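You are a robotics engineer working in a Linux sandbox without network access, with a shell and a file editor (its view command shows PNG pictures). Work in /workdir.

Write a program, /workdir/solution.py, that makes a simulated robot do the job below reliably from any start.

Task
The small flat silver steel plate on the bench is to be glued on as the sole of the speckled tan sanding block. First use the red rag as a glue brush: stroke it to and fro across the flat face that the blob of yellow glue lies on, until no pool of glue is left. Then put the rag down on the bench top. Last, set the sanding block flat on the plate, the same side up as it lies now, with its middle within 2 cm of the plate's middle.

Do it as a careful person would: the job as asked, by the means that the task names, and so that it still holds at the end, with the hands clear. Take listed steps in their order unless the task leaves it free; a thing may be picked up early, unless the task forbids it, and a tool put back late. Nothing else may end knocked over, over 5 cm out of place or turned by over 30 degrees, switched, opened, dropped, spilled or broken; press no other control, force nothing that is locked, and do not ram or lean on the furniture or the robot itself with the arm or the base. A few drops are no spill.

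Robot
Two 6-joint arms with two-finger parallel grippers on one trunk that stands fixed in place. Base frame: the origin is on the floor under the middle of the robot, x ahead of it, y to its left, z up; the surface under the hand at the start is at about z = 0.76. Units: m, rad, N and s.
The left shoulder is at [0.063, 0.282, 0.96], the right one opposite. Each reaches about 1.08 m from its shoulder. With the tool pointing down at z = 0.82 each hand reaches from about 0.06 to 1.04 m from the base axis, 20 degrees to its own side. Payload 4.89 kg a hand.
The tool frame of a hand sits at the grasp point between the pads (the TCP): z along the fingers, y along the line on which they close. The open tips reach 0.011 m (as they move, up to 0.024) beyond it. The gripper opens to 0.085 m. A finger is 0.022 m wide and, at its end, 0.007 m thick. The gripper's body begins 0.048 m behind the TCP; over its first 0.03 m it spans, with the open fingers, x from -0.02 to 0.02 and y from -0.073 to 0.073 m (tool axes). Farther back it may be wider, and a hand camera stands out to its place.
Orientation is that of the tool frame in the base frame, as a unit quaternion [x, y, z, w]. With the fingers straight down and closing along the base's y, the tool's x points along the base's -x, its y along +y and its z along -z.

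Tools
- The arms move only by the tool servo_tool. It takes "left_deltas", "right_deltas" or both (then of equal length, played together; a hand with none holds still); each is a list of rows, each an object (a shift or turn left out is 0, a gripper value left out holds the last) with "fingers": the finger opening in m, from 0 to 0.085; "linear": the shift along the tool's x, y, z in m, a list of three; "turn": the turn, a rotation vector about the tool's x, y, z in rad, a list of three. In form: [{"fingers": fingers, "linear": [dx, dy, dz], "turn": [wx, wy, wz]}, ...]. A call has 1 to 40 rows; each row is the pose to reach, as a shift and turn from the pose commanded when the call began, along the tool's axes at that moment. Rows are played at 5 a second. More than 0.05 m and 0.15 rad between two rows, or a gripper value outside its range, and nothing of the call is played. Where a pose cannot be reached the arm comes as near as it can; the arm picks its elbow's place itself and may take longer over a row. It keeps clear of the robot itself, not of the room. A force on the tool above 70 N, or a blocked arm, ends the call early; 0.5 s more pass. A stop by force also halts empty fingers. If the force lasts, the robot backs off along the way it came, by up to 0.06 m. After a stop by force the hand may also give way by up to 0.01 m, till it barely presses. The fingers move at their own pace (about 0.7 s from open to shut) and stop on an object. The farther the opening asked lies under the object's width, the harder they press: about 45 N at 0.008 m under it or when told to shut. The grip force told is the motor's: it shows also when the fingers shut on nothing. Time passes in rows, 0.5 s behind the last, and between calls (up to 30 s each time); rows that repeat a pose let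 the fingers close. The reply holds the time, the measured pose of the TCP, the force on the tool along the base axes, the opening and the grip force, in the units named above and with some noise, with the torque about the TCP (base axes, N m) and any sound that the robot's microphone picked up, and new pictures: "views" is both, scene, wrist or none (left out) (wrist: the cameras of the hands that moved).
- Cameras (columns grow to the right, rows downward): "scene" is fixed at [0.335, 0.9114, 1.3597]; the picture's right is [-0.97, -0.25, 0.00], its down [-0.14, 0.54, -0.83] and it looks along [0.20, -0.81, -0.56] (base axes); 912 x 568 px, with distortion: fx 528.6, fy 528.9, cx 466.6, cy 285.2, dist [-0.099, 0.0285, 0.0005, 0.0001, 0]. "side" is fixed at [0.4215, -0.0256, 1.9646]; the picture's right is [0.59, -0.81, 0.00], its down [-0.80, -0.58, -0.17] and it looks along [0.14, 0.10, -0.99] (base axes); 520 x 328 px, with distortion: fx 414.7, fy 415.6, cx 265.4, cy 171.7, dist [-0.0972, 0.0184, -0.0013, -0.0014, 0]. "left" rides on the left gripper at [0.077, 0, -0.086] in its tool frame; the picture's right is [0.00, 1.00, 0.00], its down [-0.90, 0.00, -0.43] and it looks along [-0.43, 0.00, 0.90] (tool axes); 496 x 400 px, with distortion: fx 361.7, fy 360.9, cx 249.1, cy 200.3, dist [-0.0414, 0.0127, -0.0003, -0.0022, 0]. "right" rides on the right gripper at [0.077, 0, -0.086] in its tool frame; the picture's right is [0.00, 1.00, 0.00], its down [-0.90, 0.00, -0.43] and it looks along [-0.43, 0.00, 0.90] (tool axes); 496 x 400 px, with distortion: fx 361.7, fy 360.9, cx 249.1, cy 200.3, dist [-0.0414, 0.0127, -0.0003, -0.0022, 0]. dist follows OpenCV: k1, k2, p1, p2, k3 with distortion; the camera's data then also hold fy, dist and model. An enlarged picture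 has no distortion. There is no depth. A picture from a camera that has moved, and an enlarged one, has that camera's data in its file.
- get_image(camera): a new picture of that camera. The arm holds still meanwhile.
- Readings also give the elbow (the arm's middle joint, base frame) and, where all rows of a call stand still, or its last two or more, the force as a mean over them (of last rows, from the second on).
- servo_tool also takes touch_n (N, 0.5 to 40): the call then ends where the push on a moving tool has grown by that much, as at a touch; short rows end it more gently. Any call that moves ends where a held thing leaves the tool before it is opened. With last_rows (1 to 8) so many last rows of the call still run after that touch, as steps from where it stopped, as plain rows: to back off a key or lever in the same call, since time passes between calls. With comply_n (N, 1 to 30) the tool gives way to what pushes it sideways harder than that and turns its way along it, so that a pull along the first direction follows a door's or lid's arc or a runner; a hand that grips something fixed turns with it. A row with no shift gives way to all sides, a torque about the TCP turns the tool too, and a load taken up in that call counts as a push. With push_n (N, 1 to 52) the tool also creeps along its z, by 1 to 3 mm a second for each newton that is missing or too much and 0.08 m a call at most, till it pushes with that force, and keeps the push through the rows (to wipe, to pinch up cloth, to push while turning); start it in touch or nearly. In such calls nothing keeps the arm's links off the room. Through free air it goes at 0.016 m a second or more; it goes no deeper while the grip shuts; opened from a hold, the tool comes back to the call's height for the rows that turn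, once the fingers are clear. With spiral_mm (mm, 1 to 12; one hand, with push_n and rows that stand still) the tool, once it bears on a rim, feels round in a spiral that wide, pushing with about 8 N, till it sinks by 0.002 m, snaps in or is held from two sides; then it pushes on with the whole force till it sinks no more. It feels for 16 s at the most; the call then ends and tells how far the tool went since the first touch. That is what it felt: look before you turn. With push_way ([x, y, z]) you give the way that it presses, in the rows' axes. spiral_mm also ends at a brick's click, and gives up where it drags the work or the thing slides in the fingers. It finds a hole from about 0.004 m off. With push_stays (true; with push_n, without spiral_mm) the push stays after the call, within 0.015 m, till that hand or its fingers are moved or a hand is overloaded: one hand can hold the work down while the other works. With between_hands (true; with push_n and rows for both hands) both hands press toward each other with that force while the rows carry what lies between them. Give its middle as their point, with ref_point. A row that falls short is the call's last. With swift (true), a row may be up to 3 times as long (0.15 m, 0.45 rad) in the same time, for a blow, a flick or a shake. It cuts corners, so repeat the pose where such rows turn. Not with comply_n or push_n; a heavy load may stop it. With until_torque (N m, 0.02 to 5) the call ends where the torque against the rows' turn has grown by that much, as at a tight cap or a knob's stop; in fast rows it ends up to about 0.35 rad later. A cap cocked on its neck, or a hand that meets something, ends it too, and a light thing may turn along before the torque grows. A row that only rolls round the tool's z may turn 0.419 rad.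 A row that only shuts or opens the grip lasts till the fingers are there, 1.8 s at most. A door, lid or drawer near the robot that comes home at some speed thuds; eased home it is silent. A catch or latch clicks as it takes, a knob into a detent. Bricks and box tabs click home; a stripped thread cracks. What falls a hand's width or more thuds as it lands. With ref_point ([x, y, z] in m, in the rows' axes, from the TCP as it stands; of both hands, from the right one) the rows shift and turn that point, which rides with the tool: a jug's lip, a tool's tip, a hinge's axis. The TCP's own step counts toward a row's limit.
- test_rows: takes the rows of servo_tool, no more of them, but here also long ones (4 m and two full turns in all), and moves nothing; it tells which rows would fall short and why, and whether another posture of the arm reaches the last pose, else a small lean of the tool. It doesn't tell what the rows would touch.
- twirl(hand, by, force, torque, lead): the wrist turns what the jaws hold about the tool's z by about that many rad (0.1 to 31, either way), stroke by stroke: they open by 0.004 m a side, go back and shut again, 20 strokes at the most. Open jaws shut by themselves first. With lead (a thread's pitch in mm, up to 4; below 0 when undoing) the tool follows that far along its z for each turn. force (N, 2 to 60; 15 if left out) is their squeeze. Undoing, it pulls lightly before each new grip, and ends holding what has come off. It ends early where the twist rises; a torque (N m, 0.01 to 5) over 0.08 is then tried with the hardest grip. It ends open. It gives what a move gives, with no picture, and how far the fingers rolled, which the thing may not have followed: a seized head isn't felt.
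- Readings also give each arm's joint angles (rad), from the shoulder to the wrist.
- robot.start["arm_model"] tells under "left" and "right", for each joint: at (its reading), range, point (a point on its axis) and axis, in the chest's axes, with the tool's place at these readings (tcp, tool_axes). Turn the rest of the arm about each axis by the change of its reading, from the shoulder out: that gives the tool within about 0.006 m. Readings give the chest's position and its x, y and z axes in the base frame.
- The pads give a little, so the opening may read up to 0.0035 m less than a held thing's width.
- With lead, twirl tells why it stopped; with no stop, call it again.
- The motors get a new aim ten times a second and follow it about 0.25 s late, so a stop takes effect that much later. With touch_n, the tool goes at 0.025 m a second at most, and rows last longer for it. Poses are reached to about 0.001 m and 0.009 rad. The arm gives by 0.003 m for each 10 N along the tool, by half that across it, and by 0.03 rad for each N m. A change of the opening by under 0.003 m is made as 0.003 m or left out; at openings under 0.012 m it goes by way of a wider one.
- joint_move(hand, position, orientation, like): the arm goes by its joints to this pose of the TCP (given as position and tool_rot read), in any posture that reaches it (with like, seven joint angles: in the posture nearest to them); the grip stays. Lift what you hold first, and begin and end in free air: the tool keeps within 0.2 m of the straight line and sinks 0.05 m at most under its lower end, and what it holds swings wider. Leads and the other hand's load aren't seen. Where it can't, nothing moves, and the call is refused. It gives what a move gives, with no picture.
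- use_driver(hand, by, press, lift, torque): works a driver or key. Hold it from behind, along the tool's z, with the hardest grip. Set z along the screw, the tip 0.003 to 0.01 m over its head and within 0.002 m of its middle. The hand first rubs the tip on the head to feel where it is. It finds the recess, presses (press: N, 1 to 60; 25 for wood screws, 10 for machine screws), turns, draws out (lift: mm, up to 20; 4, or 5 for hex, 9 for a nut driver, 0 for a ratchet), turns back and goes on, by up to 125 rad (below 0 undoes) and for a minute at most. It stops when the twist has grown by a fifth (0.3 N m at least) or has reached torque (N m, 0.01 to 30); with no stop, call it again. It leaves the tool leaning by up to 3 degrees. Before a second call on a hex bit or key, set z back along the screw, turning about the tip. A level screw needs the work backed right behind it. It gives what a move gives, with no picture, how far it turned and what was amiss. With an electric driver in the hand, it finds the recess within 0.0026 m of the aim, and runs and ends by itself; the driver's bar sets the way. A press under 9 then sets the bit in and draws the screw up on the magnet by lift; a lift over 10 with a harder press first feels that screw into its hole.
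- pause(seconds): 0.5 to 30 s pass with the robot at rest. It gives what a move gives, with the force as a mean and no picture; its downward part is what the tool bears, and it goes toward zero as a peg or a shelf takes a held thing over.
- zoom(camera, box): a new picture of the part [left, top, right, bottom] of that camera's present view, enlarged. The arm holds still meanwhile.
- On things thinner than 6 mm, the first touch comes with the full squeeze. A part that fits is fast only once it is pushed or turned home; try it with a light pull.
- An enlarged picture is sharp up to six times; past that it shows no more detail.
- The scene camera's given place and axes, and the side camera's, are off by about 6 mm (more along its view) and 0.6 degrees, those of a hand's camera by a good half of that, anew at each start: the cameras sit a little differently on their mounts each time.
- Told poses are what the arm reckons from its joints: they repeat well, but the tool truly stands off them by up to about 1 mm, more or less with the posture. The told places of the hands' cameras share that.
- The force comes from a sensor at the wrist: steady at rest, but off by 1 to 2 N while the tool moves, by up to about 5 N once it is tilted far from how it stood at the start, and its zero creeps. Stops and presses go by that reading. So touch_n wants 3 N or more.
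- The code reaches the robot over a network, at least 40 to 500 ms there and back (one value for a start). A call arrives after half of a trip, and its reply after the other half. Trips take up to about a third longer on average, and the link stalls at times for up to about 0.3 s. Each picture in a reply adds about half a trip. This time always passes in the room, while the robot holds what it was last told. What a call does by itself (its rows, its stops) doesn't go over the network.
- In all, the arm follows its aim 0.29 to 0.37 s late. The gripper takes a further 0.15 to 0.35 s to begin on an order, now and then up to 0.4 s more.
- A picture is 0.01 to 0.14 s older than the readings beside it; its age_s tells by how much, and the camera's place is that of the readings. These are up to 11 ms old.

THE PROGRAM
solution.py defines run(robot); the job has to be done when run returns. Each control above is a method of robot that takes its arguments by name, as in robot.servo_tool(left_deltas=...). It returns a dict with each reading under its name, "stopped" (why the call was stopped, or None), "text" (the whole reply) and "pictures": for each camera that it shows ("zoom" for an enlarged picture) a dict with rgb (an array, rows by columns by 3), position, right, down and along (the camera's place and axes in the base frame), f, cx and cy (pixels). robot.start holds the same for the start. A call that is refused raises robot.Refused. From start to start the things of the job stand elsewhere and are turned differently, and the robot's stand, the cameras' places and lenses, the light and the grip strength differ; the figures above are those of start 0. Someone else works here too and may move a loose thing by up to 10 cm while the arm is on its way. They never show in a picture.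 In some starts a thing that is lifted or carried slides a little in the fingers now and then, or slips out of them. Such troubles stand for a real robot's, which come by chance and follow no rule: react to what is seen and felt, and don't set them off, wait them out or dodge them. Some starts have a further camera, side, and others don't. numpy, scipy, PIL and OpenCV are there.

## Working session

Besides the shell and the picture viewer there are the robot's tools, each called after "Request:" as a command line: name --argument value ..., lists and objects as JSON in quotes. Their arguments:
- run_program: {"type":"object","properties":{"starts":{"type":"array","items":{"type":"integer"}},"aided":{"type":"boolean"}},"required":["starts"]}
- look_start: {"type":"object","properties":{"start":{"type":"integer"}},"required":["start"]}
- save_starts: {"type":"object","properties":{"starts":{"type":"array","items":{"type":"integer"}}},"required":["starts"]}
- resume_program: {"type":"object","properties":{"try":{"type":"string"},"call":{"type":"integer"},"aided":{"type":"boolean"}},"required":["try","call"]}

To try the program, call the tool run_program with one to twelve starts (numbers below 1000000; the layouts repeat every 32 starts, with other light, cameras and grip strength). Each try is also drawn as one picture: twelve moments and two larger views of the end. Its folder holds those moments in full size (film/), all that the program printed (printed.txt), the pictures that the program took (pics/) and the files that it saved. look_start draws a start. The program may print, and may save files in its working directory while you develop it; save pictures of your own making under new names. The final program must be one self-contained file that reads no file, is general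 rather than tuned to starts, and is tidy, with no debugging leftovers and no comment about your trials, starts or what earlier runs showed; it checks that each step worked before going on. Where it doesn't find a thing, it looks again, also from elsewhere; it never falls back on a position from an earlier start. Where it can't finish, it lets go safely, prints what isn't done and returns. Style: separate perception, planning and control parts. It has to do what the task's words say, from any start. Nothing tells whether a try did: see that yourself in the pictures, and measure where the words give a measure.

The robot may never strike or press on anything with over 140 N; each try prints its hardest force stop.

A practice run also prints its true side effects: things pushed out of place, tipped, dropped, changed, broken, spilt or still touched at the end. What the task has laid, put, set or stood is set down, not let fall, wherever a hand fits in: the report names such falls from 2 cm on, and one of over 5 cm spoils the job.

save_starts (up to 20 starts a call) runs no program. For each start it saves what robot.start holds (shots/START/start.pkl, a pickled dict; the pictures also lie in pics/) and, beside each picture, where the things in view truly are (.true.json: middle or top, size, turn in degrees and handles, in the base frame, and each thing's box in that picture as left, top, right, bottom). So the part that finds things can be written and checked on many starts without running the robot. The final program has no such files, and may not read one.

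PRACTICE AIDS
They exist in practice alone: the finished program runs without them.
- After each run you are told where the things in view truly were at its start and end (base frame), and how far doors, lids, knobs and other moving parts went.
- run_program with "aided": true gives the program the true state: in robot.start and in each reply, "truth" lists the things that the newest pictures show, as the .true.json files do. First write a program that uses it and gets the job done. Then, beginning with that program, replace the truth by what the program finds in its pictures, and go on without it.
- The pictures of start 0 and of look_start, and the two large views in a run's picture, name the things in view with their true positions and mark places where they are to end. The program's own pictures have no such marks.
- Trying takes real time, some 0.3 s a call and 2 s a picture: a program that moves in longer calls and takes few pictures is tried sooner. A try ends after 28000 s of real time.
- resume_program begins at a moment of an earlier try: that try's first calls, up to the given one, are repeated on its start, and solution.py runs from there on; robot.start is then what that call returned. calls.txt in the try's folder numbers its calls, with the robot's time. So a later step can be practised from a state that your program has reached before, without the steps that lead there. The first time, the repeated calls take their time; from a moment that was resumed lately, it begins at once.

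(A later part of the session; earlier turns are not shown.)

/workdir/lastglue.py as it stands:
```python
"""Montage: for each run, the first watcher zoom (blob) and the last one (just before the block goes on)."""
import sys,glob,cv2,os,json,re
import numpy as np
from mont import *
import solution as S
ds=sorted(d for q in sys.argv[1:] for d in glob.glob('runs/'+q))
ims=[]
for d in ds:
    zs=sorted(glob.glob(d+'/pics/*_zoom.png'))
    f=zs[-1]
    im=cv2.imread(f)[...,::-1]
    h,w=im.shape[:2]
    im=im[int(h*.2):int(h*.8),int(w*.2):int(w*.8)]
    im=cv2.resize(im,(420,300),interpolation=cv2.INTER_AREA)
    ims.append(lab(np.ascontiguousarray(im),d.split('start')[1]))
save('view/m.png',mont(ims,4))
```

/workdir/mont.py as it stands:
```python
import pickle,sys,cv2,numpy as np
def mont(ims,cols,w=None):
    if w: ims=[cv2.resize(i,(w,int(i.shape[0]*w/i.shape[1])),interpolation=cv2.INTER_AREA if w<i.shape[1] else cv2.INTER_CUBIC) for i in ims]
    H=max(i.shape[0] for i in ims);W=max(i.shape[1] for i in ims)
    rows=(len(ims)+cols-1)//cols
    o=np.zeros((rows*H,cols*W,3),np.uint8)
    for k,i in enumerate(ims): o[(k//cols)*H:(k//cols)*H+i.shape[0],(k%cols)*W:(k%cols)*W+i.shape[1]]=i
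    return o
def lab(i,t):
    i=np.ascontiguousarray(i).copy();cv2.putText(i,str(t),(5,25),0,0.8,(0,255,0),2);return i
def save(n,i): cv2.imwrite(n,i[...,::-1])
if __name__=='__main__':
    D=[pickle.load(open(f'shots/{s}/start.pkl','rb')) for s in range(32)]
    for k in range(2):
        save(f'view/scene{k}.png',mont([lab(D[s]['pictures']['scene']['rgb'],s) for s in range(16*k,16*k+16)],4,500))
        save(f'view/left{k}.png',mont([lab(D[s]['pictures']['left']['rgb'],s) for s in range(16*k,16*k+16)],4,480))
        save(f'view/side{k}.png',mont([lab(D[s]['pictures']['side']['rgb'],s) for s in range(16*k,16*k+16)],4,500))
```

Request:
run_program --starts '[30017,41250,52483,63716,74949,86182,97415,108648,219881,331114,442347,553580]'

```text
start 30017: the program ran to its end; ended at 227 s after 81 calls; force stops 0; side effects: none; picture: runs/016_start30017/film.png
truly, at the start (base frame, m): shop rag middle [0.563, -0.032, 0.763], its own corners [[0.465, 0.061, 0.763], [0.469, -0.125, 0.763], [0.655, -0.122, 0.765], [0.651, 0.063, 0.763]], 100% lying open; steel bench top top [0.785, 0.18, 0.76], turned -90.0 degrees; sanding block middle [0.497, 0.613, 0.775], turned -90.0 degrees; steel plate middle [0.58, 0.25, 0.764], turned -90.0 degrees; flat bar middle [0.712, 0.4, 0.765], turned -89.0 degrees; square bar middle [0.765, 0.41, 0.767], turned -91.0 degrees; cross-peen hammer middle [0.756, -0.058, 0.776], turned -93.0 degrees; spring steel strip middle [0.822, 0.39, 0.764], turned -90.0 degrees; wire brush middle [0.855, -0.07, 0.78], turned -88.0 degrees
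truly, at the end (base frame, m): shop rag middle [0.563, -0.001, 0.775], its own corners [[0.458, 0.023, 0.764], [0.473, -0.01, 0.763], [0.642, -0.016, 0.763], [0.642, 0.003, 0.762]], 35% lying open; steel bench top top [0.785, 0.18, 0.76], turned -90.0 degrees; sanding block middle [0.581, 0.25, 0.783], turned -90.0 degrees; steel plate middle [0.58, 0.25, 0.764], turned -90.0 degrees; flat bar middle [0.712, 0.4, 0.765], turned -89.0 degrees; square bar middle [0.765, 0.41, 0.767], turned -91.0 degrees; cross-peen hammer middle [0.756, -0.058, 0.776], turned -93.0 degrees; spring steel strip middle [0.822, 0.39, 0.764], turned -90.0 degrees; wrench jaw middle [0.938, 0.232, 0.777], slid to -0.0 (shut -0.012, open 0.03); pipe wrench middle [0.928, 0.415, 0.773], turned -90.0 degrees; wire brush middle [0.855, -0.07, 0.78], turned -88.0 degrees; wrench nut middle [0.953, 0.285, 0.777], turned to -0.0 degrees (shut -1080.0, open 2700.0)
truly, parts that move: right bench drawer slides from 0 (shut) to 330 (open) mm: 0 at the start, 0 to 0 on the way, 0 at the end; wrench nut turns from -1080 (shut) to 2700 (open) degrees: -0 at the start, -0 to -0 on the way, -0 at the end; wrench jaw slides from -12 (shut) to 30 (open) mm: -0 at the start, -0 to -0 on the way, -0 at the end; left bench drawer slides from 0 (shut) to 330 (open) mm: 0 at the start, 0 to 0 on the way, 0 at the end; box jaw tongs rein turns from -7 (shut) to 28 (open) degrees: -0.1 at the start, -0.1 to -0.1 on the way, -0.1 at the end
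Done: the glue is spread, the rag is down and the block lies on the plate.

start 41250: the program ran to its end; ended at 244 s after 88 calls; force stops 0; side effects: none; picture: runs/016_start41250/film.png
truly, at the start (base frame, m): shop rag middle [0.613, -0.032, 0.763], its own corners [[0.515, 0.061, 0.763], [0.519, -0.125, 0.763], [0.705, -0.122, 0.765], [0.701, 0.063, 0.763]], 100% lying open; steel bench top top [0.835, 0.18, 0.76], turned -90.0 degrees; sanding block middle [0.585, 0.594, 0.775], turned -90.0 degrees; steel plate middle [0.63, 0.25, 0.764], turned -90.0 degrees; flat bar middle [0.762, 0.4, 0.765], turned -89.0 degrees; square bar middle [0.815, 0.41, 0.767], turned -91.0 degrees; cross-peen hammer middle [0.806, -0.058, 0.776], turned -93.0 degrees; spring steel strip middle [0.872, 0.39, 0.764], turned -90.0 degrees; right bench drawer middle [0.628, -0.07, 0.644], slid to 0.0 (shut 0.0, open 0.33); wire brush middle [0.905, -0.07, 0.78], turned -88.0 degrees
truly, at the end (base frame, m): shop rag middle [0.619, -0.005, 0.776], its own corners [[0.514, 0.012, 0.764], [0.541, -0.03, 0.763], [0.706, -0.001, 0.769], [0.696, 0.005, 0.763]], 35% lying open; steel bench top top [0.835, 0.18, 0.76], turned -90.0 degrees; sanding block middle [0.629, 0.249, 0.783], turned -90.0 degrees; steel plate middle [0.63, 0.25, 0.764], turned -90.0 degrees; flat bar middle [0.762, 0.4, 0.765], turned -89.0 degrees; square bar middle [0.815, 0.41, 0.767], turned -91.0 degrees; cross-peen hammer middle [0.806, -0.058, 0.776], turned -93.0 degrees; spring steel strip middle [0.872, 0.39, 0.764], turned -90.0 degrees; wrench jaw middle [0.988, 0.232, 0.777], slid to -0.0 (shut -0.012, open 0.03); pipe wrench middle [0.978, 0.415, 0.773],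 turned -90.0 degrees; wire brush middle [0.905, -0.07, 0.78], turned -88.0 degrees; wrench nut middle [1.003, 0.285, 0.777], turned to -0.0 degrees (shut -1080.0, open 2700.0)
truly, parts that move: right bench drawer slides from 0 (shut) to 330 (open) mm: 0 at the start, 0 to 0 on the way, 0 at the end; wrench nut turns from -1080 (shut) to 2700 (open) degrees: -0 at the start, -0 to -0 on the way, -0 at the end; wrench jaw slides from -12 (shut) to 30 (open) mm: -0 at the start, -0 to -0 on the way, -0 at the end; left bench drawer slides from 0 (shut) to 330 (open) mm: 0 at the start, 0 to 0 on the way, 0 at the end; box jaw tongs rein turns from -7 (shut) to 28 (open) degrees: -0.1 at the start, -0.1 to -0.1 on the way, -0.1 at the end
Done: the glue is spread, the rag is down and the block lies on the plate.

start 52483: the program ran to its end; ended at 196 s after 74 calls; force stops 0; side effects: none; picture: runs/016_start52483/film.png
truly, at the start (base frame, m): shop rag middle [0.563, -0.082, 0.763], its own corners [[0.465, 0.011, 0.763], [0.469, -0.175, 0.763], [0.655, -0.172, 0.765], [0.651, 0.013, 0.763]], 100% lying open; steel bench top top [0.785, 0.13, 0.76], turned -90.0 degrees; sanding block middle [0.47, 0.445, 0.775], turned -90.0 degrees; steel plate middle [0.598, 0.192, 0.764], turned -140.0 degrees; flat bar middle [0.712, 0.35, 0.765], turned -89.0 degrees; wire brush middle [0.855, -0.12, 0.78], turned -88.0 degrees; cross-peen hammer middle [0.756, -0.108, 0.776], turned -93.0 degrees; square bar middle [0.765, 0.36, 0.767], turned -91.0 degrees; hand file middle [0.915, -0.128, 0.769], turned -91.0 degrees; spring steel strip middle [0.822, 0.34, 0.764], turned -90.0 degrees
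truly, at the end (base frame, m): shop rag middle [0.552, -0.065, 0.777], its own corners [[0.47, -0.044, 0.764], [0.491, -0.079, 0.764], [0.56, -0.129, 0.765], [0.629, -0.027, 0.763]], 39% lying open; steel bench top top [0.785, 0.13, 0.76], turned -90.0 degrees; sanding block middle [0.598, 0.189, 0.783], turned -141.0 degrees; steel plate middle [0.598, 0.192, 0.764], turned -140.0 degrees; flat bar middle [0.712, 0.35, 0.765], turned -89.0 degrees; cross-peen hammer middle [0.756, -0.108, 0.776], turned -93.0 degrees; square bar middle [0.765, 0.36, 0.767], turned -91.0 degrees; spring steel strip middle [0.822, 0.34, 0.764], turned -90.0 degrees; wrench jaw middle [0.938, 0.182, 0.777], slid to -0.0 (shut -0.012, open 0.03); wire brush middle [0.855, -0.12, 0.78], turned -88.0 degrees; pipe wrench middle [0.928, 0.365, 0.773], turned -90.0 degrees; wrench nut middle [0.953, 0.235, 0.777], turned to -0.0 degrees (shut -1080.0, open 2700.0)
truly, parts that move: right bench drawer slides from 0 (shut) to 330 (open) mm: 0 at the start, 0 to 0 on the way, 0 at the end; wrench nut turns from -1080 (shut) to 2700 (open) degrees: -0 at the start, -0 to -0 on the way, -0 at the end; wrench jaw slides from -12 (shut) to 30 (open) mm: -0 at the start, -0 to -0 on the way, -0 at the end; left bench drawer slides from 0 (shut) to 330 (open) mm: 0 at the start, 0 to 0 on the way, 0 at the end; box jaw tongs rein turns from -7 (shut) to 28 (open) degrees: -0.1 at the start, -0.1 to -0.1 on the way, -0.1 at the end
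Done: the glue is spread, the rag is down and the block lies on the plate.

start 63716: the program ran to its end; ended at 286 s after 88 calls; force stops 0; side effects: none; picture: runs/016_start63716/film.png
truly, at the start (base frame, m): shop rag middle [0.563, -0.082, 0.763], its own corners [[0.465, 0.011, 0.763], [0.469, -0.175, 0.763], [0.655, -0.172, 0.765], [0.651, 0.013, 0.763]], 100% lying open; steel bench top top [0.785, 0.13, 0.76], turned -90.0 degrees; sanding block middle [0.473, 0.305, 0.775], turned -90.0 degrees; steel plate middle [0.593, 0.185, 0.764], turned -17.0 degrees; flat bar middle [0.712, 0.35, 0.765], turned -89.0 degrees; square bar middle [0.765, 0.36, 0.767], turned -91.0 degrees; cross-peen hammer middle [0.756, -0.108, 0.776], turned -93.0 degrees; spring steel strip middle [0.822, 0.34, 0.764], turned -90.0 degrees; wire brush middle [0.855, -0.12, 0.78], turned -88.0 degrees; right bench drawer middle [0.578, -0.12, 0.644], slid to 0.0 (shut 0.0, open 0.33); safety goggles middle [0.57, -0.2, 0.652], turned -90.0 degrees; pipe wrench middle [0.928, 0.365, 0.773], turned -90.0 degrees
truly, at the end (base frame, m): shop rag middle [0.564, -0.107, 0.78], its own corners [[0.516, -0.131, 0.765], [0.554, -0.116, 0.763], [0.618, -0.11, 0.763], [0.641, -0.076, 0.763]], 32% lying open; steel bench top top [0.785, 0.13, 0.76], turned -90.0 degrees; sanding block middle [0.593, 0.186, 0.783], turned 163.0 degrees; steel plate middle [0.593, 0.185, 0.764], turned -17.0 degrees; flat bar middle [0.712, 0.35, 0.765], turned -89.0 degrees; cross-peen hammer middle [0.756, -0.108, 0.776], turned -93.0 degrees; square bar middle [0.765, 0.36, 0.767], turned -91.0 degrees; spring steel strip middle [0.822, 0.34, 0.764], turned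 -90.0 degrees; right bench drawer middle [0.578, -0.12, 0.644], slid to 0.0 (shut 0.0, open 0.33); wrench jaw middle [0.938, 0.182, 0.777], slid to -0.0 (shut -0.012, open 0.03); safety goggles middle [0.57, -0.2, 0.652], turned -90.0 degrees; wire brush middle [0.855, -0.12, 0.78], turned -88.0 degrees; pipe wrench middle [0.928, 0.365, 0.773], turned -90.0 degrees; wrench nut middle [0.953, 0.235, 0.777], turned to -0.0 degrees (shut -1080.0, open 2700.0)
truly, parts that move: right bench drawer slides from 0 (shut) to 330 (open) mm: 0 at the start, 0 to 0 on the way, 0 at the end; wrench nut turns from -1080 (shut) to 2700 (open) degrees: -0 at the start, -0 to -0 on the way, -0 at the end; wrench jaw slides from -12 (shut) to 30 (open) mm: -0 at the start, -0 to -0 on the way, -0 at the end; left bench drawer slides from 0 (shut) to 330 (open) mm: 0 at the start, 0 to 0 on the way, 0 at the end; box jaw tongs rein turns from -7 (shut) to 28 (open) degrees: -0.1 at the start, -0.1 to -0.1 on the way, -0.1 at the end
Done: the glue is spread, the rag is down and the block lies on the plate.

start 74949: the program ran to its end; ended at 276 s after 98 calls; force stops 0; side effects: none; picture: runs/016_start74949/film.png
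truly, at the start (base frame, m): shop rag middle [0.563, -0.082, 0.763], its own corners [[0.465, 0.011, 0.763], [0.469, -0.175, 0.763], [0.655, -0.172, 0.765], [0.651, 0.013, 0.763]], 100% lying open; steel bench top top [0.785, 0.13, 0.76], turned -90.0 degrees; sanding block middle [0.535, 0.501, 0.775], turned -90.0 degrees; steel plate middle [0.593, 0.207, 0.764], turned 175.0 degrees; flat bar middle [0.712, 0.35, 0.765], turned -89.0 degrees; square bar middle [0.765, 0.36, 0.767], turned -91.0 degrees; cross-peen hammer middle [0.756, -0.108, 0.776], turned -93.0 degrees; spring steel strip middle [0.822, 0.34, 0.764], turned -90.0 degrees; wire brush middle [0.855, -0.12, 0.78], turned -88.0 degrees; hand file middle [0.915, -0.128, 0.769], turned -91.0 degrees; pipe wrench middle [0.928, 0.365, 0.773], turned -90.0 degrees
truly, at the end (base frame, m): shop rag middle [0.569, -0.122, 0.778], its own corners [[0.502, -0.1, 0.763], [0.517, -0.153, 0.763], [0.595, -0.131, 0.763], [0.618, -0.077, 0.762]], 42% lying open; steel bench top top [0.785, 0.13, 0.76], turned -90.0 degrees; sanding block middle [0.591, 0.207, 0.783], turned 175.0 degrees; steel plate middle [0.593, 0.207, 0.764], turned 175.0 degrees; flat bar middle [0.712, 0.35, 0.765], turned -89.0 degrees; square bar middle [0.765, 0.36, 0.767], turned -91.0 degrees; cross-peen hammer middle [0.756, -0.108, 0.776], turned -93.0 degrees; spring steel strip middle [0.822, 0.34, 0.764], turned -90.0 degrees; wrench jaw middle [0.938, 0.182, 0.777], slid to -0.0 (shut -0.012, open 0.03); pipe wrench middle [0.928, 0.365, 0.773], turned -90.0 degrees; wire brush middle [0.855, -0.12, 0.78], turned -88.0 degrees; wrench nut middle [0.953, 0.235, 0.777], turned to -0.0 degrees (shut -1080.0, open 2700.0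)
truly, parts that move: right bench drawer slides from 0 (shut) to 330 (open) mm: 0 at the start, 0 to 0 on the way, 0 at the end; left bench drawer slides from 0 (shut) to 330 (open) mm: 0 at the start, 0 to 0 on the way, 0 at the end; wrench nut turns from -1080 (shut) to 2700 (open) degrees: -0 at the start, -0 to -0 on the way, -0 at the end; wrench jaw slides from -12 (shut) to 30 (open) mm: -0 at the start, -0 to -0 on the way, -0 at the end; box jaw tongs rein turns from -7 (shut) to 28 (open) degrees: -0.1 at the start, -0.1 to -0.1 on the way, -0.1 at the end
Trying again: the left hand lost what it held.
Done: the glue is spread, the rag is down and the block lies on the plate.

start 86182: the program ran to its end; ended at 231 s after 81 calls; force stops 0; side effects: none; picture: runs/016_start86182/film.png
truly, at the start (base frame, m): shop rag middle [0.613, -0.032, 0.763], its own corners [[0.515, 0.061, 0.763], [0.519, -0.125, 0.763], [0.705, -0.122, 0.765], [0.701, 0.063, 0.763]], 100% lying open; steel bench top top [0.835, 0.18, 0.76], turned -90.0 degrees; sanding block middle [0.669, 0.532, 0.775], turned -90.0 degrees; steel plate middle [0.63, 0.25, 0.764], turned -90.0 degrees; flat bar middle [0.762, 0.4, 0.765], turned -89.0 degrees; square bar middle [0.815, 0.41, 0.767], turned -91.0 degrees; spring steel strip middle [0.872, 0.39, 0.764], turned -90.0 degrees; pipe wrench middle [0.978, 0.415, 0.773], turned -90.0 degrees; wrench nut middle [1.003, 0.285, 0.777], turned to -0.0 degrees (shut -1080.0, open 2700.0); wrench jaw middle [0.988, 0.232, 0.777], slid to -0.0 (shut -0.012, open 0.03); cross-peen hammer middle [0.806, -0.058, 0.776], turned -93.0 degrees; right bench drawer middle [0.628, -0.07, 0.644], slid to 0.0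 (shut 0.0, open 0.33)
truly, at the end (base frame, m): shop rag middle [0.614, -0.065, 0.777], its own corners [[0.53, -0.031, 0.763], [0.559, -0.113, 0.763], [0.703, -0.085, 0.763], [0.647, -0.049, 0.764]], 38% lying open; steel bench top top [0.835, 0.18, 0.76], turned -90.0 degrees; sanding block middle [0.63, 0.249, 0.783], turned -89.0 degrees; steel plate middle [0.63, 0.25, 0.764], turned -90.0 degrees; flat bar middle [0.762, 0.4, 0.765], turned -89.0 degrees; square bar middle [0.815, 0.41, 0.767], turned -91.0 degrees; cross-peen hammer middle [0.806, -0.058, 0.776], turned -93.0 degrees; spring steel strip middle [0.872, 0.39, 0.764], turned -90.0 degrees; right bench drawer middle [0.628, -0.07, 0.644], slid to 0.0 (shut 0.0, open 0.33); wrench jaw middle [0.988, 0.232, 0.777], slid to -0.0 (shut -0.012, open 0.03); pipe wrench middle [0.978, 0.415, 0.773], turned -90.0 degrees; wire brush middle [0.905, -0.07, 0.78], turned -88.0 degrees; wrench nut middle [1.003, 0.285, 0.777], turned to -0.0 degrees (shut -1080.0, open 2700.0)
truly, parts that move: wrench nut turns from -1080 (shut) to 2700 (open) degrees: -0 at the start, -0 to -0 on the way, -0 at the end; wrench jaw slides from -12 (shut) to 30 (open) mm: -0 at the start, -0 to -0 on the way, -0 at the end; right bench drawer slides from 0 (shut) to 330 (open) mm: 0 at the start, 0 to 0 on the way, 0 at the end; left bench drawer slides from 0 (shut) to 330 (open) mm: 0 at the start, 0 to 0 on the way, 0 at the end; box jaw tongs rein turns from -7 (shut) to 28 (open) degrees: -0.1 at the start, -0.1 to -0.1 on the way, -0.1 at the end
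Done: the glue is spread, the rag is down and the block lies on the plate.

start 97415: the program ran to its end; ended at 198 s after 74 calls; force stops 0; side effects: none; picture: runs/016_start97415/film.png
truly, at the start (base frame, m): shop rag middle [0.563, -0.132, 0.763], its own corners [[0.465, -0.039, 0.763], [0.469, -0.225, 0.763], [0.655, -0.222, 0.765], [0.651, -0.037, 0.763]], 100% lying open; steel bench top top [0.785, 0.08, 0.76], turned -90.0 degrees; sanding block middle [0.553, 0.483, 0.775], turned -90.0 degrees; steel plate middle [0.58, 0.15, 0.764], turned -90.0 degrees; wire brush middle [0.855, -0.17, 0.78], turned -88.0 degrees; flat bar middle [0.712, 0.3, 0.765], turned -89.0 degrees; square bar middle [0.765, 0.31, 0.767], turned -91.0 degrees; cross-peen hammer middle [0.756, -0.158, 0.776], turned -93.0 degrees; hand file middle [0.915, -0.178, 0.769], turned -91.0 degrees; grinder switch middle [0.871, -0.55, 0.8], turned to -22.0 degrees (shut -22.0, open 22.0); grinding wheel middle [0.95, -0.55, 0.91], turned to 0.0 degrees (shut 0.0, open 360.0); spring steel strip middle [0.822, 0.29, 0.764], turned -90.0 degrees; soapstone stick middle [0.98, -0.3, 0.762], turned -82.0 degrees; center punch middle [0.978, -0.143, 0.766], turned 3.0 degrees; right bench drawer middle [0.578, -0.17, 0.644], slid to 0.0 (shut 0.0, open 0.33); pipe wrench middle [0.928, 0.315, 0.773], turned -90.0 degrees
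truly, at the end (base frame, m): shop rag middle [0.564, -0.103, 0.776], its own corners [[0.459, -0.093, 0.768], [0.487, -0.135, 0.763], [0.631, -0.154, 0.765], [0.636, -0.091, 0.763]], 38% lying open; steel bench top top [0.785, 0.08, 0.76], turned -90.0 degrees; sanding block middle [0.578, 0.15, 0.783], turned -90.0 degrees; steel plate middle [0.58, 0.15, 0.764], turned -90.0 degrees; flat bar middle [0.712, 0.3, 0.765], turned -89.0 degrees; square bar middle [0.765, 0.31, 0.767], turned -91.0 degrees; cross-peen hammer middle [0.756, -0.158, 0.776], turned -93.0 degrees; spring steel strip middle [0.822, 0.29, 0.764], turned -90.0 degrees; right bench drawer middle [0.578, -0.17, 0.644], slid to 0.0 (shut 0.0, open 0.33); wrench jaw middle [0.938, 0.132, 0.777], slid to -0.0 (shut -0.012, open 0.03); pipe wrench middle [0.928, 0.315, 0.773], turned -90.0 degrees; wire brush middle [0.855, -0.17, 0.78], turned -88.0 degrees; wrench nut middle [0.953, 0.185, 0.777], turned to -0.0 degrees (shut -1080.0, open 2700.0)
truly, parts that move: grinder switch turns from -22 (shut) to 22 (open) degrees: -22 at the start, -22 to -22 on the way, -22 at the end; grinding wheel turns from 0 (shut) to 360 (open) degrees: 0 at the start, 0 to 0 on the way, 0 at the end; right bench drawer slides from 0 (shut) to 330 (open) mm: 0 at the start, 0 to 0 on the way, 0 at the end; wrench nut turns from -1080 (shut) to 2700 (open) degrees: -0 at the start, -0 to -0 on the way, -0 at the end; wrench jaw slides from -12 (shut) to 30 (open) mm: -0 at the start, -0 to -0 on the way, -0 at the end; left bench drawer slides from 0 (shut) to 330 (open) mm: 0 at the start, 0 to 0 on the way, 0 at the end; igniter button slides from 0 (shut) to 8 (open) mm: -0 at the start, -0 to -0 on the way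, -0 at the end
Done: the glue is spread, the rag is down and the block lies on the plate.

start 108648: the program ran to its end; ended at 230 s after 81 calls; force stops 0; side effects: none; picture: runs/016_start108648/film.png
truly, at the start (base frame, m): shop rag middle [0.613, -0.132, 0.763], its own corners [[0.515, -0.039, 0.763], [0.519, -0.225, 0.763], [0.705, -0.222, 0.765], [0.701, -0.037, 0.763]], 100% lying open; steel bench top top [0.835, 0.08, 0.76], turned -90.0 degrees; sanding block middle [0.681, 0.322, 0.775], turned -90.0 degrees; steel plate middle [0.63, 0.15, 0.764], turned -90.0 degrees; wire brush middle [0.905, -0.17, 0.78], turned -88.0 degrees; grinder switch middle [0.921, -0.55, 0.8], turned to -22.0 degrees (shut -22.0, open 22.0); grinding wheel middle [1.0, -0.55, 0.91], turned to 0.0 degrees (shut 0.0, open 360.0); bench grinder plug middle [0.737, -0.7, 0.84], turned 90.0 degrees; bench grinder cord middle [0.827, -0.657, 0.769]; cross-peen hammer middle [0.806, -0.157, 0.776], turned -93.0 degrees; right bench drawer middle [0.628, -0.17, 0.644], slid to 0.0 (shut 0.0, open 0.33); flat bar middle [0.762, 0.3, 0.765], turned -89.0 degrees; soapstone stick middle [1.03, -0.3, 0.762], turned -82.0 degrees; hand file middle [0.965, -0.178, 0.769], turned -91.0 degrees; square bar middle [0.815, 0.31, 0.767], turned -91.0 degrees; center punch middle [1.028, -0.142, 0.766], turned 3.0 degrees
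truly, at the end (base frame, m): shop rag middle [0.613, -0.153, 0.775], its own corners [[0.558, -0.108, 0.763], [0.525, -0.198, 0.763], [0.703, -0.184, 0.764], [0.667, -0.133, 0.765]], 47% lying open; steel bench top top [0.835, 0.08, 0.76], turned -90.0 degrees; sanding block middle [0.632, 0.149, 0.783], turned -89.0 degrees; steel plate middle [0.63, 0.15, 0.764], turned -90.0 degrees; flat bar middle [0.762, 0.3, 0.765], turned -89.0 degrees; square bar middle [0.815, 0.31, 0.767], turned -91.0 degrees; cross-peen hammer middle [0.806, -0.157, 0.776], turned -93.0 degrees; spring steel strip middle [0.872, 0.29, 0.764], turned -90.0 degrees; right bench drawer middle [0.628, -0.17, 0.644], slid to 0.0 (shut 0.0, open 0.33); wrench jaw middle [0.988, 0.132, 0.777], slid to -0.0 (shut -0.012, open 0.03); pipe wrench middle [0.978, 0.315, 0.773], turned -90.0 degrees; wire brush middle [0.905, -0.17, 0.78], turned -88.0 degrees; wrench nut middle [1.003, 0.185, 0.777], turned to -0.0 degrees (shut -1080.0, open 2700.0)
truly, parts that move: grinder switch turns from -22 (shut) to 22 (open) degrees: -22 at the start, -22 to -22 on the way, -22 at the end; grinding wheel turns from 0 (shut) to 360 (open) degrees: 0 at the start, 0 to 0 on the way, 0 at the end; right bench drawer slides from 0 (shut) to 330 (open) mm: 0 at the start, 0 to 0 on the way, 0 at the end; wrench nut turns from -1080 (shut) to 2700 (open) degrees: -0 at the start, -0 to -0 on the way, -0 at the end; wrench jaw slides from -12 (shut) to 30 (open) mm: -0 at the start, -0 to -0 on the way, -0 at the end; left bench drawer slides from 0 (shut) to 330 (open) mm: 0 at the start, 0 to 0 on the way, 0 at the end; box jaw tongs rein turns from -7 (shut) to 28 (open) degrees: -0.1 at the start, -0.1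 to -0.1 on the way, -0.1 at the end
Done: the glue is spread, the rag is down and the block lies on the plate.

start 219881: the program ran to its end; ended at 238 s after 81 calls; force stops 0; side effects: none; picture: runs/016_start219881/film.png
truly, at the start (base frame, m): shop rag middle [0.613, -0.082, 0.763], its own corners [[0.515, 0.011, 0.763], [0.519, -0.175, 0.763], [0.705, -0.172, 0.765], [0.701, 0.013, 0.763]], 100% lying open; steel bench top top [0.835, 0.13, 0.76], turned -90.0 degrees; sanding block middle [0.613, 0.324, 0.775], turned -90.0 degrees; steel plate middle [0.617, 0.195, 0.764], turned -172.0 degrees; flat bar middle [0.762, 0.35, 0.765], turned -89.0 degrees; square bar middle [0.815, 0.36, 0.767], turned -91.0 degrees; right bench drawer middle [0.628, -0.12, 0.644], slid to 0.0 (shut 0.0, open 0.33); cross-peen hammer middle [0.806, -0.108, 0.776], turned -93.0 degrees; spring steel strip middle [0.872, 0.34, 0.764], turned -90.0 degrees; wire brush middle [0.905, -0.12, 0.78], turned -88.0 degrees; pipe wrench middle [0.978, 0.365, 0.773], turned -90.0 degrees
truly, at the end (base frame, m): shop rag middle [0.614, -0.095, 0.773], its own corners [[0.565, -0.056, 0.763], [0.533, -0.145, 0.763], [0.707, -0.118, 0.764], [0.681, -0.08, 0.763]], 48% lying open; steel bench top top [0.835, 0.13, 0.76], turned -90.0 degrees; sanding block middle [0.615, 0.196, 0.783], turned -171.0 degrees; steel plate middle [0.617, 0.195, 0.764], turned -172.0 degrees; flat bar middle [0.762, 0.35, 0.765], turned -89.0 degrees; cross-peen hammer middle [0.806, -0.108, 0.776], turned -93.0 degrees; square bar middle [0.815, 0.36, 0.767], turned -91.0 degrees; spring steel strip middle [0.872, 0.34, 0.764], turned -90.0 degrees; right bench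 drawer middle [0.628, -0.12, 0.644], slid to 0.0 (shut 0.0, open 0.33); wrench jaw middle [0.988, 0.182, 0.777], slid to -0.0 (shut -0.012, open 0.03); pipe wrench middle [0.978, 0.365, 0.773], turned -90.0 degrees; wire brush middle [0.905, -0.12, 0.78], turned -88.0 degrees
truly, parts that move: right bench drawer slides from 0 (shut) to 330 (open) mm: 0 at the start, 0 to 0 on the way, 0 at the end; left bench drawer slides from 0 (shut) to 330 (open) mm: 0 at the start, 0 to 0 on the way, 0 at the end; wrench nut turns from -1080 (shut) to 2700 (open) degrees: -0 at the start, -0 to -0 on the way, -0 at the end; wrench jaw slides from -12 (shut) to 30 (open) mm: -0 at the start, -0 to -0 on the way, -0 at the end; box jaw tongs rein turns from -7 (shut) to 28 (open) degrees: -0.1 at the start, -0.1 to -0.1 on the way, -0.1 at the end
Done: the glue is spread, the rag is down and the block lies on the plate.

start 331114: the program ran to its end; ended at 269 s after 88 calls; force stops 0; side effects: none; picture: runs/016_start331114/film.png
truly, at the start (base frame, m): shop rag middle [0.613, -0.032, 0.763], its own corners [[0.515, 0.061, 0.763], [0.519, -0.125, 0.763], [0.705, -0.122, 0.765], [0.701, 0.063, 0.763]], 100% lying open; steel bench top top [0.835, 0.18, 0.76], turned -90.0 degrees; sanding block middle [0.579, 0.543, 0.775], turned -90.0 degrees; steel plate middle [0.63, 0.25, 0.764], turned -90.0 degrees; flat bar middle [0.762, 0.4, 0.765], turned -89.0 degrees; cross-peen hammer middle [0.806, -0.058, 0.776], turned -93.0 degrees; square bar middle [0.815, 0.41, 0.767], turned -91.0 degrees; right bench drawer middle [0.628, -0.07, 0.644], slid to 0.0 (shut 0.0, open 0.33); spring steel strip middle [0.872, 0.39, 0.764], turned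 -90.0 degrees; wire brush middle [0.905, -0.07, 0.78], turned -88.0 degrees
truly, at the end (base frame, m): shop rag middle [0.618, -0.007, 0.775], its own corners [[0.509, 0.0, 0.765], [0.542, -0.041, 0.763], [0.701, -0.002, 0.765], [0.692, 0.004, 0.763]], 34% lying open; steel bench top top [0.835, 0.18, 0.76], turned -90.0 degrees; sanding block middle [0.631, 0.249, 0.783], turned -90.0 degrees; steel plate middle [0.63, 0.25, 0.764], turned -90.0 degrees; flat bar middle [0.762, 0.4, 0.765], turned -89.0 degrees; square bar middle [0.815, 0.41, 0.767], turned -91.0 degrees; cross-peen hammer middle [0.806, -0.058, 0.776], turned -93.0 degrees; spring steel strip middle [0.872, 0.39, 0.764], turned -90.0 degrees; wrench jaw middle [0.988, 0.232, 0.777], slid to -0.0 (shut -0.012, open 0.03); pipe wrench middle [0.978, 0.415, 0.773], turned -90.0 degrees; wire brush middle [0.905, -0.07, 0.78], turned -88.0 degrees; wrench nut middle [1.003, 0.285, 0.777], turned to -0.0 degrees (shut -1080.0, open 2700.0)
truly, parts that move: right bench drawer slides from 0 (shut) to 330 (open) mm: 0 at the start, 0 to 0 on the way, 0 at the end; wrench nut turns from -1080 (shut) to 2700 (open) degrees: -0 at the start, -0 to -0 on the way, -0 at the end; wrench jaw slides from -12 (shut) to 30 (open) mm: -0 at the start, -0 to -0 on the way, -0 at the end; left bench drawer slides from 0 (shut) to 330 (open) mm: 0 at the start, 0 to 0 on the way, 0 at the end; box jaw tongs rein turns from -7 (shut) to 28 (open) degrees: -0.1 at the start, -0.1 to -0.1 on the way, -0.1 at the end
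Done: the glue is spread, the rag is down and the block lies on the plate.

start 442347: the program ran to its end; ended at 198 s after 74 calls; force stops 0; side effects: none; picture: runs/016_start442347/film.png
truly, at the start (base frame, m): shop rag middle [0.613, -0.082, 0.763], its own corners [[0.515, 0.011, 0.763], [0.519, -0.175, 0.763], [0.705, -0.172, 0.765], [0.701, 0.013, 0.763]], 100% lying open; steel bench top top [0.835, 0.13, 0.76], turned -90.0 degrees; sanding block middle [0.541, 0.52, 0.775], turned -90.0 degrees; steel plate middle [0.616, 0.209, 0.764], turned -148.0 degrees; flat bar middle [0.762, 0.35, 0.765], turned -89.0 degrees; square bar middle [0.815, 0.36, 0.767], turned -91.0 degrees; cross-peen hammer middle [0.806, -0.108, 0.776], turned -93.0 degrees; right bench drawer middle [0.628, -0.12, 0.644], slid to 0.0 (shut 0.0, open 0.33); spring steel strip middle [0.872, 0.34, 0.764], turned -90.0 degrees; wire brush middle [0.905, -0.12, 0.78], turned -88.0 degrees
truly, at the end (base frame, m): shop rag middle [0.62, -0.114, 0.778], its own corners [[0.602, -0.032, 0.766], [0.529, -0.118, 0.763], [0.65, -0.122, 0.763], [0.676, -0.073, 0.763]], 38% lying open; steel bench top top [0.835, 0.13, 0.76], turned -90.0 degrees; sanding block middle [0.615, 0.211, 0.783], turned -148.0 degrees; steel plate middle [0.616, 0.209, 0.764], turned -148.0 degrees; flat bar middle [0.762, 0.35, 0.765], turned -89.0 degrees; square bar middle [0.815, 0.36, 0.767], turned -91.0 degrees; cross-peen hammer middle [0.806, -0.108, 0.776], turned -93.0 degrees; spring steel strip middle [0.872, 0.34, 0.764], turned -90.0 degrees; right bench drawer middle [0.628, -0.12, 0.644], slid to 0.0 (shut 0.0, open 0.33); pipe wrench middle [0.978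, 0.365, 0.773], turned -90.0 degrees; wrench jaw middle [0.988, 0.182, 0.777], slid to -0.0 (shut -0.012, open 0.03); wire brush middle [0.905, -0.12, 0.78], turned -88.0 degrees; wrench nut middle [1.003, 0.235, 0.777], turned to -0.0 degrees (shut -1080.0, open 2700.0)
truly, parts that move: right bench drawer slides from 0 (shut) to 330 (open) mm: 0 at the start, 0 to 0 on the way, 0 at the end; left bench drawer slides from 0 (shut) to 330 (open) mm: 0 at the start, 0 to 0 on the way, 0 at the end; wrench nut turns from -1080 (shut) to 2700 (open) degrees: -0 at the start, -0 to -0 on the way, -0 at the end; wrench jaw slides from -12 (shut) to 30 (open) mm: -0 at the start, -0 to -0 on the way, -0 at the end; box jaw tongs rein turns from -7 (shut) to 28 (open) degrees: -0.1 at the start, -0.1 to -0.1 on the way, -0.1 at the end
Done: the glue is spread, the rag is down and the block lies on the plate.

start 553580: the program ran to its end; ended at 230 s after 81 calls; force stops 0; side effects: none; picture: runs/016_start553580/film.png
truly, at the start (base frame, m): shop rag middle [0.663, -0.132, 0.763], its own corners [[0.565, -0.039, 0.763], [0.569, -0.225, 0.763], [0.755, -0.222, 0.765], [0.751, -0.037, 0.763]], 100% lying open; steel bench top top [0.885, 0.08, 0.76], turned -90.0 degrees; sanding block middle [0.605, 0.371, 0.775], turned -90.0 degrees; steel plate middle [0.673, 0.164, 0.764], turned 170.0 degrees; flat bar middle [0.812, 0.3, 0.765], turned -89.0 degrees; square bar middle [0.865, 0.31, 0.767], turned -91.0 degrees; spring steel strip middle [0.922, 0.29, 0.764], turned -90.0 degrees; right bench drawer middle [0.678, -0.17, 0.644], slid to 0.0 (shut 0.0, open 0.33); cross-peen hammer middle [0.856, -0.158, 0.776], turned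 -93.0 degrees
truly, at the end (base frame, m): shop rag middle [0.661, -0.163, 0.777], its own corners [[0.61, -0.138, 0.763], [0.641, -0.184, 0.762], [0.718, -0.167, 0.763], [0.694, -0.144, 0.763]], 36% lying open; steel bench top top [0.885, 0.08, 0.76], turned -90.0 degrees; sanding block middle [0.674, 0.168, 0.783], turned 171.0 degrees; steel plate middle [0.673, 0.164, 0.764], turned 170.0 degrees; flat bar middle [0.812, 0.3, 0.765], turned -89.0 degrees; square bar middle [0.865, 0.31, 0.767], turned -91.0 degrees; cross-peen hammer middle [0.856, -0.158, 0.776], turned -93.0 degrees; spring steel strip middle [0.922, 0.29, 0.764], turned -90.0 degrees; right bench drawer middle [0.678, -0.17, 0.644], slid to 0.0 (shut 0.0, open 0.33); pipe wrench middle [1.028, 0.315, 0.773], turned -90.0 degrees; wrench jaw middle [1.038, 0.132, 0.777], slid to -0.0 (shut -0.012, open 0.03); wrench nut middle [1.053, 0.185, 0.777], turned to -0.0 degrees (shut -1080.0, open 2700.0); wire brush middle [0.955, -0.17, 0.78], turned -88.0 degrees
truly, parts that move: right bench drawer slides from 0 (shut) to 330 (open) mm: 0 at the start, 0 to 0 on the way, 0 at the end; left bench drawer slides from 0 (shut) to 330 (open) mm: 0 at the start, 0 to 0 on the way, 0 at the end; wrench nut turns from -1080 (shut) to 2700 (open) degrees: -0 at the start, -0 to -0 on the way, -0 at the end; wrench jaw slides from -12 (shut) to 30 (open) mm: -0 at the start, -0 to -0 on the way, -0 at the end; box jaw tongs rein turns from -7 (shut) to 28 (open) degrees: -0.1 at the start, -0.1 to -0.1 on the way, -0.1 at the end
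Done: the glue is spread, the rag is down and the block lies on the plate.
```

```bash
cd /workdir; md5sum solution.py runs/016_start30017/solution.py; python3 lastglue.py '016*' && cp view/m.png view/m1.png && python3 - <<'E'
import glob,cv2,os
from mont import *
ims=[]
fs=sorted(glob.glob('runs/016_start74949/pics/*.png'))[-12:]
for f in fs:
    ims.append(lab(cv2.resize(cv2.imread(f),(280,226))[...,::-1].copy(),'74949 '+os.path.basename(f)[:-4]))
for d in sorted(glob.glob('runs/016*')):
    im=cv2.imread(d+'/film.png')[600:,:640]
    ims.append(lab(cv2.resize(im[20:330,170:560],(280,226),interpolation=cv2.INTER_AREA)[...,::-1].copy(),'end '+d.split('start')[1]))
save('view/m.png',mont(ims,6))
E
```

```text
b82cc268610ba49e7ebf2e96140e6c45  solution.py
b82cc268610ba49e7ebf2e96140e6c45  runs/016_start30017/solution.py
```

View /workdir/view/m1.png

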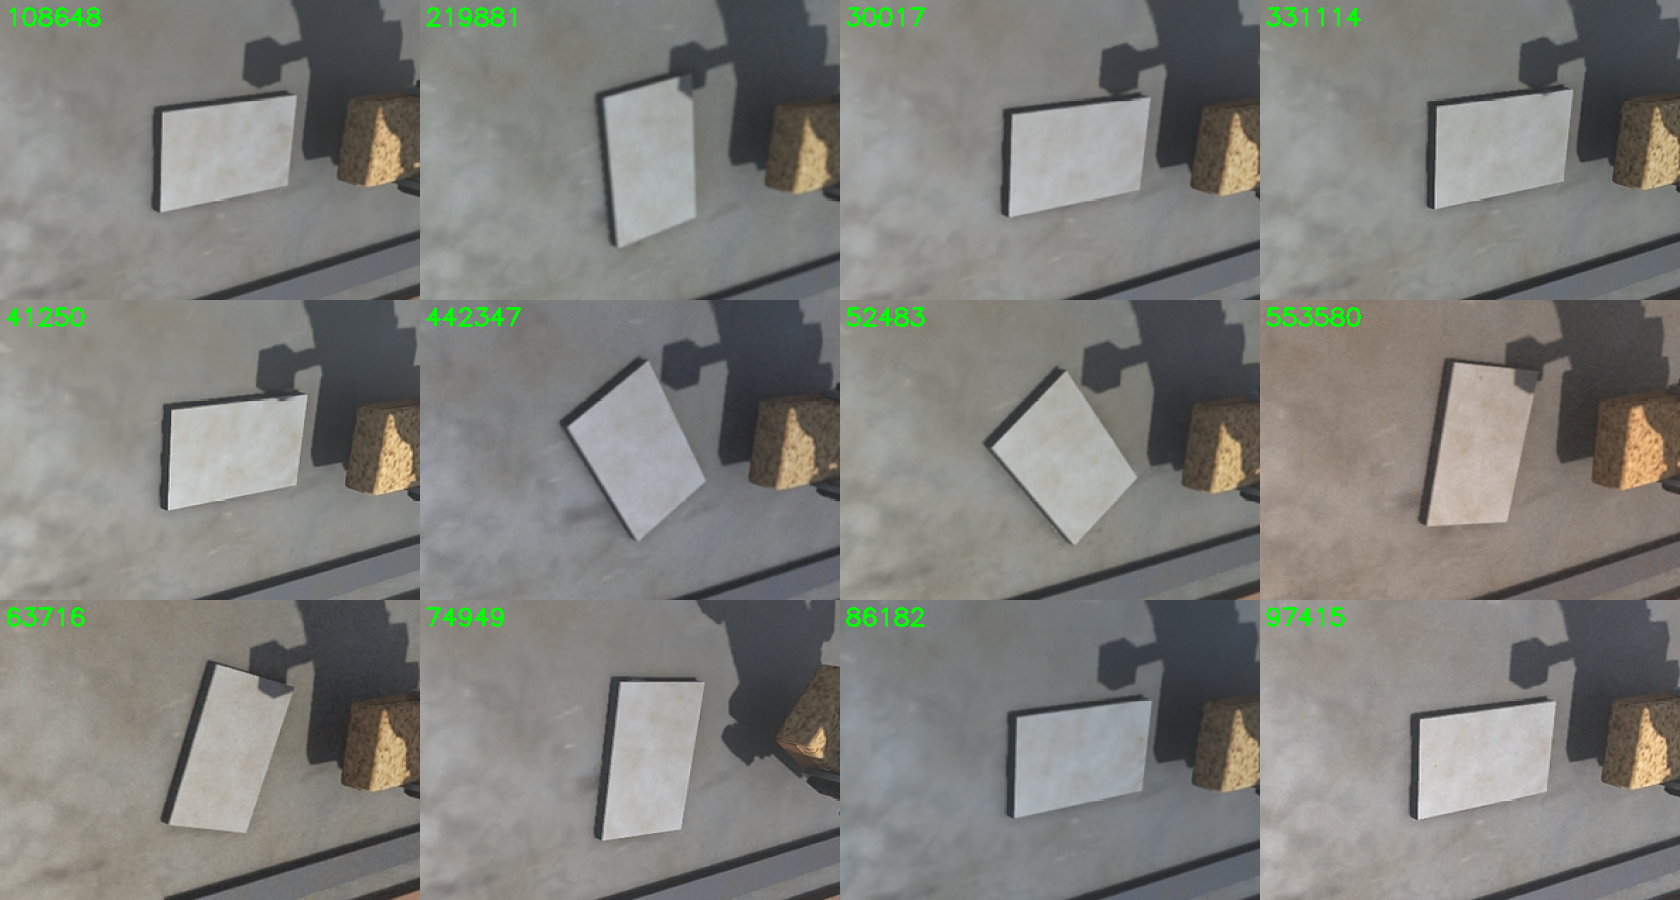

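View /workdir/view/m.png

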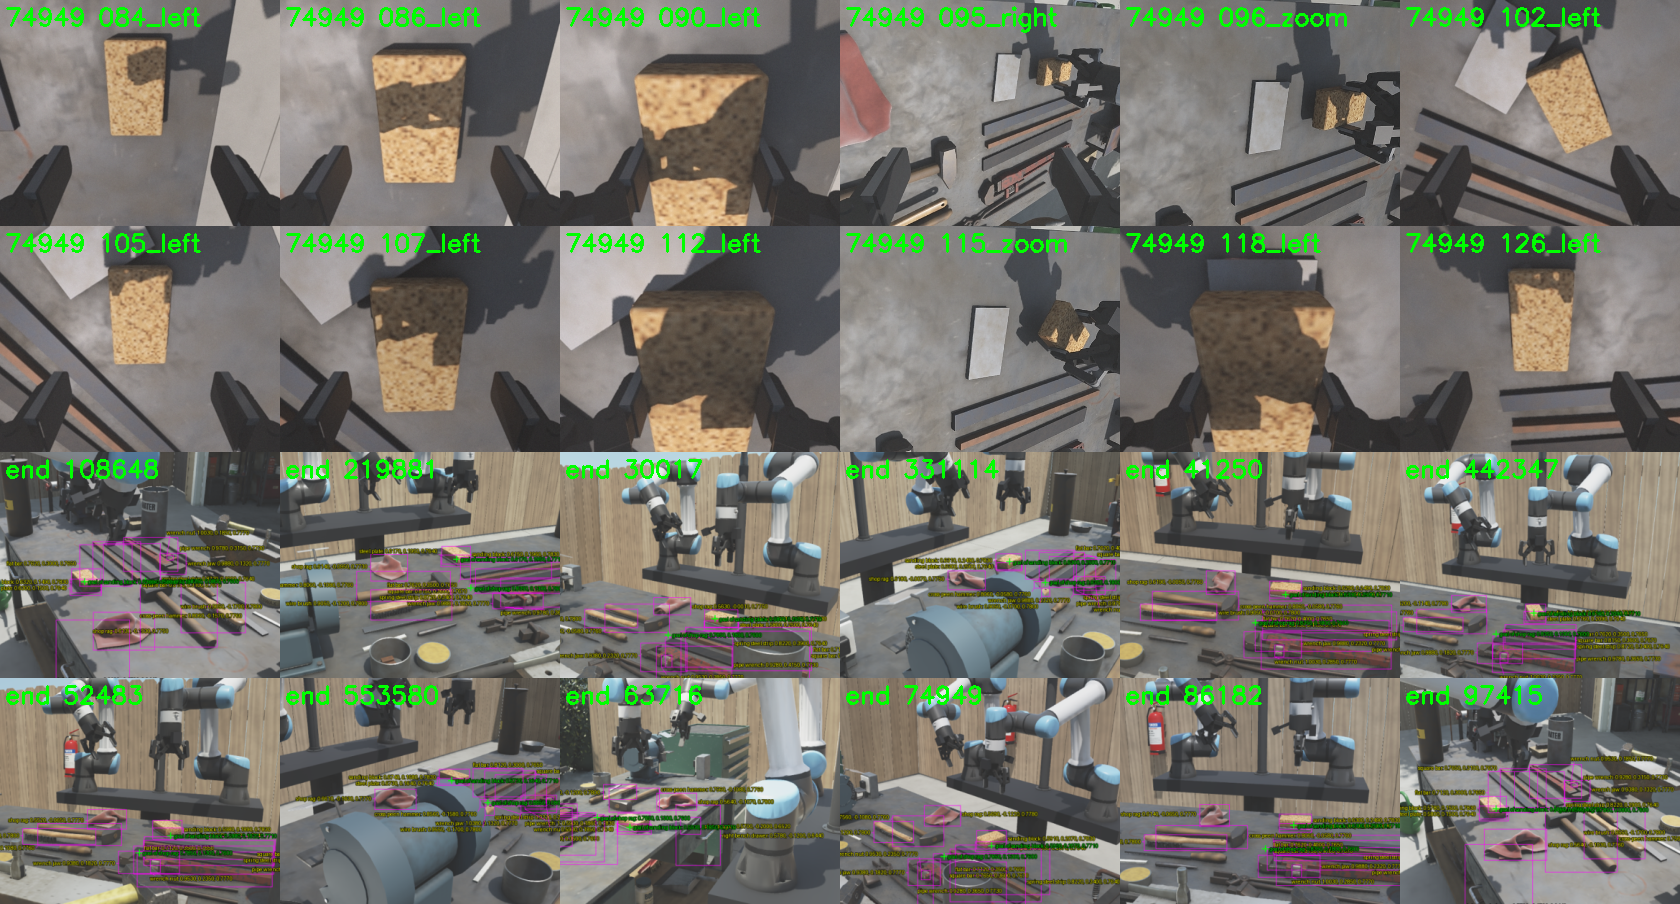

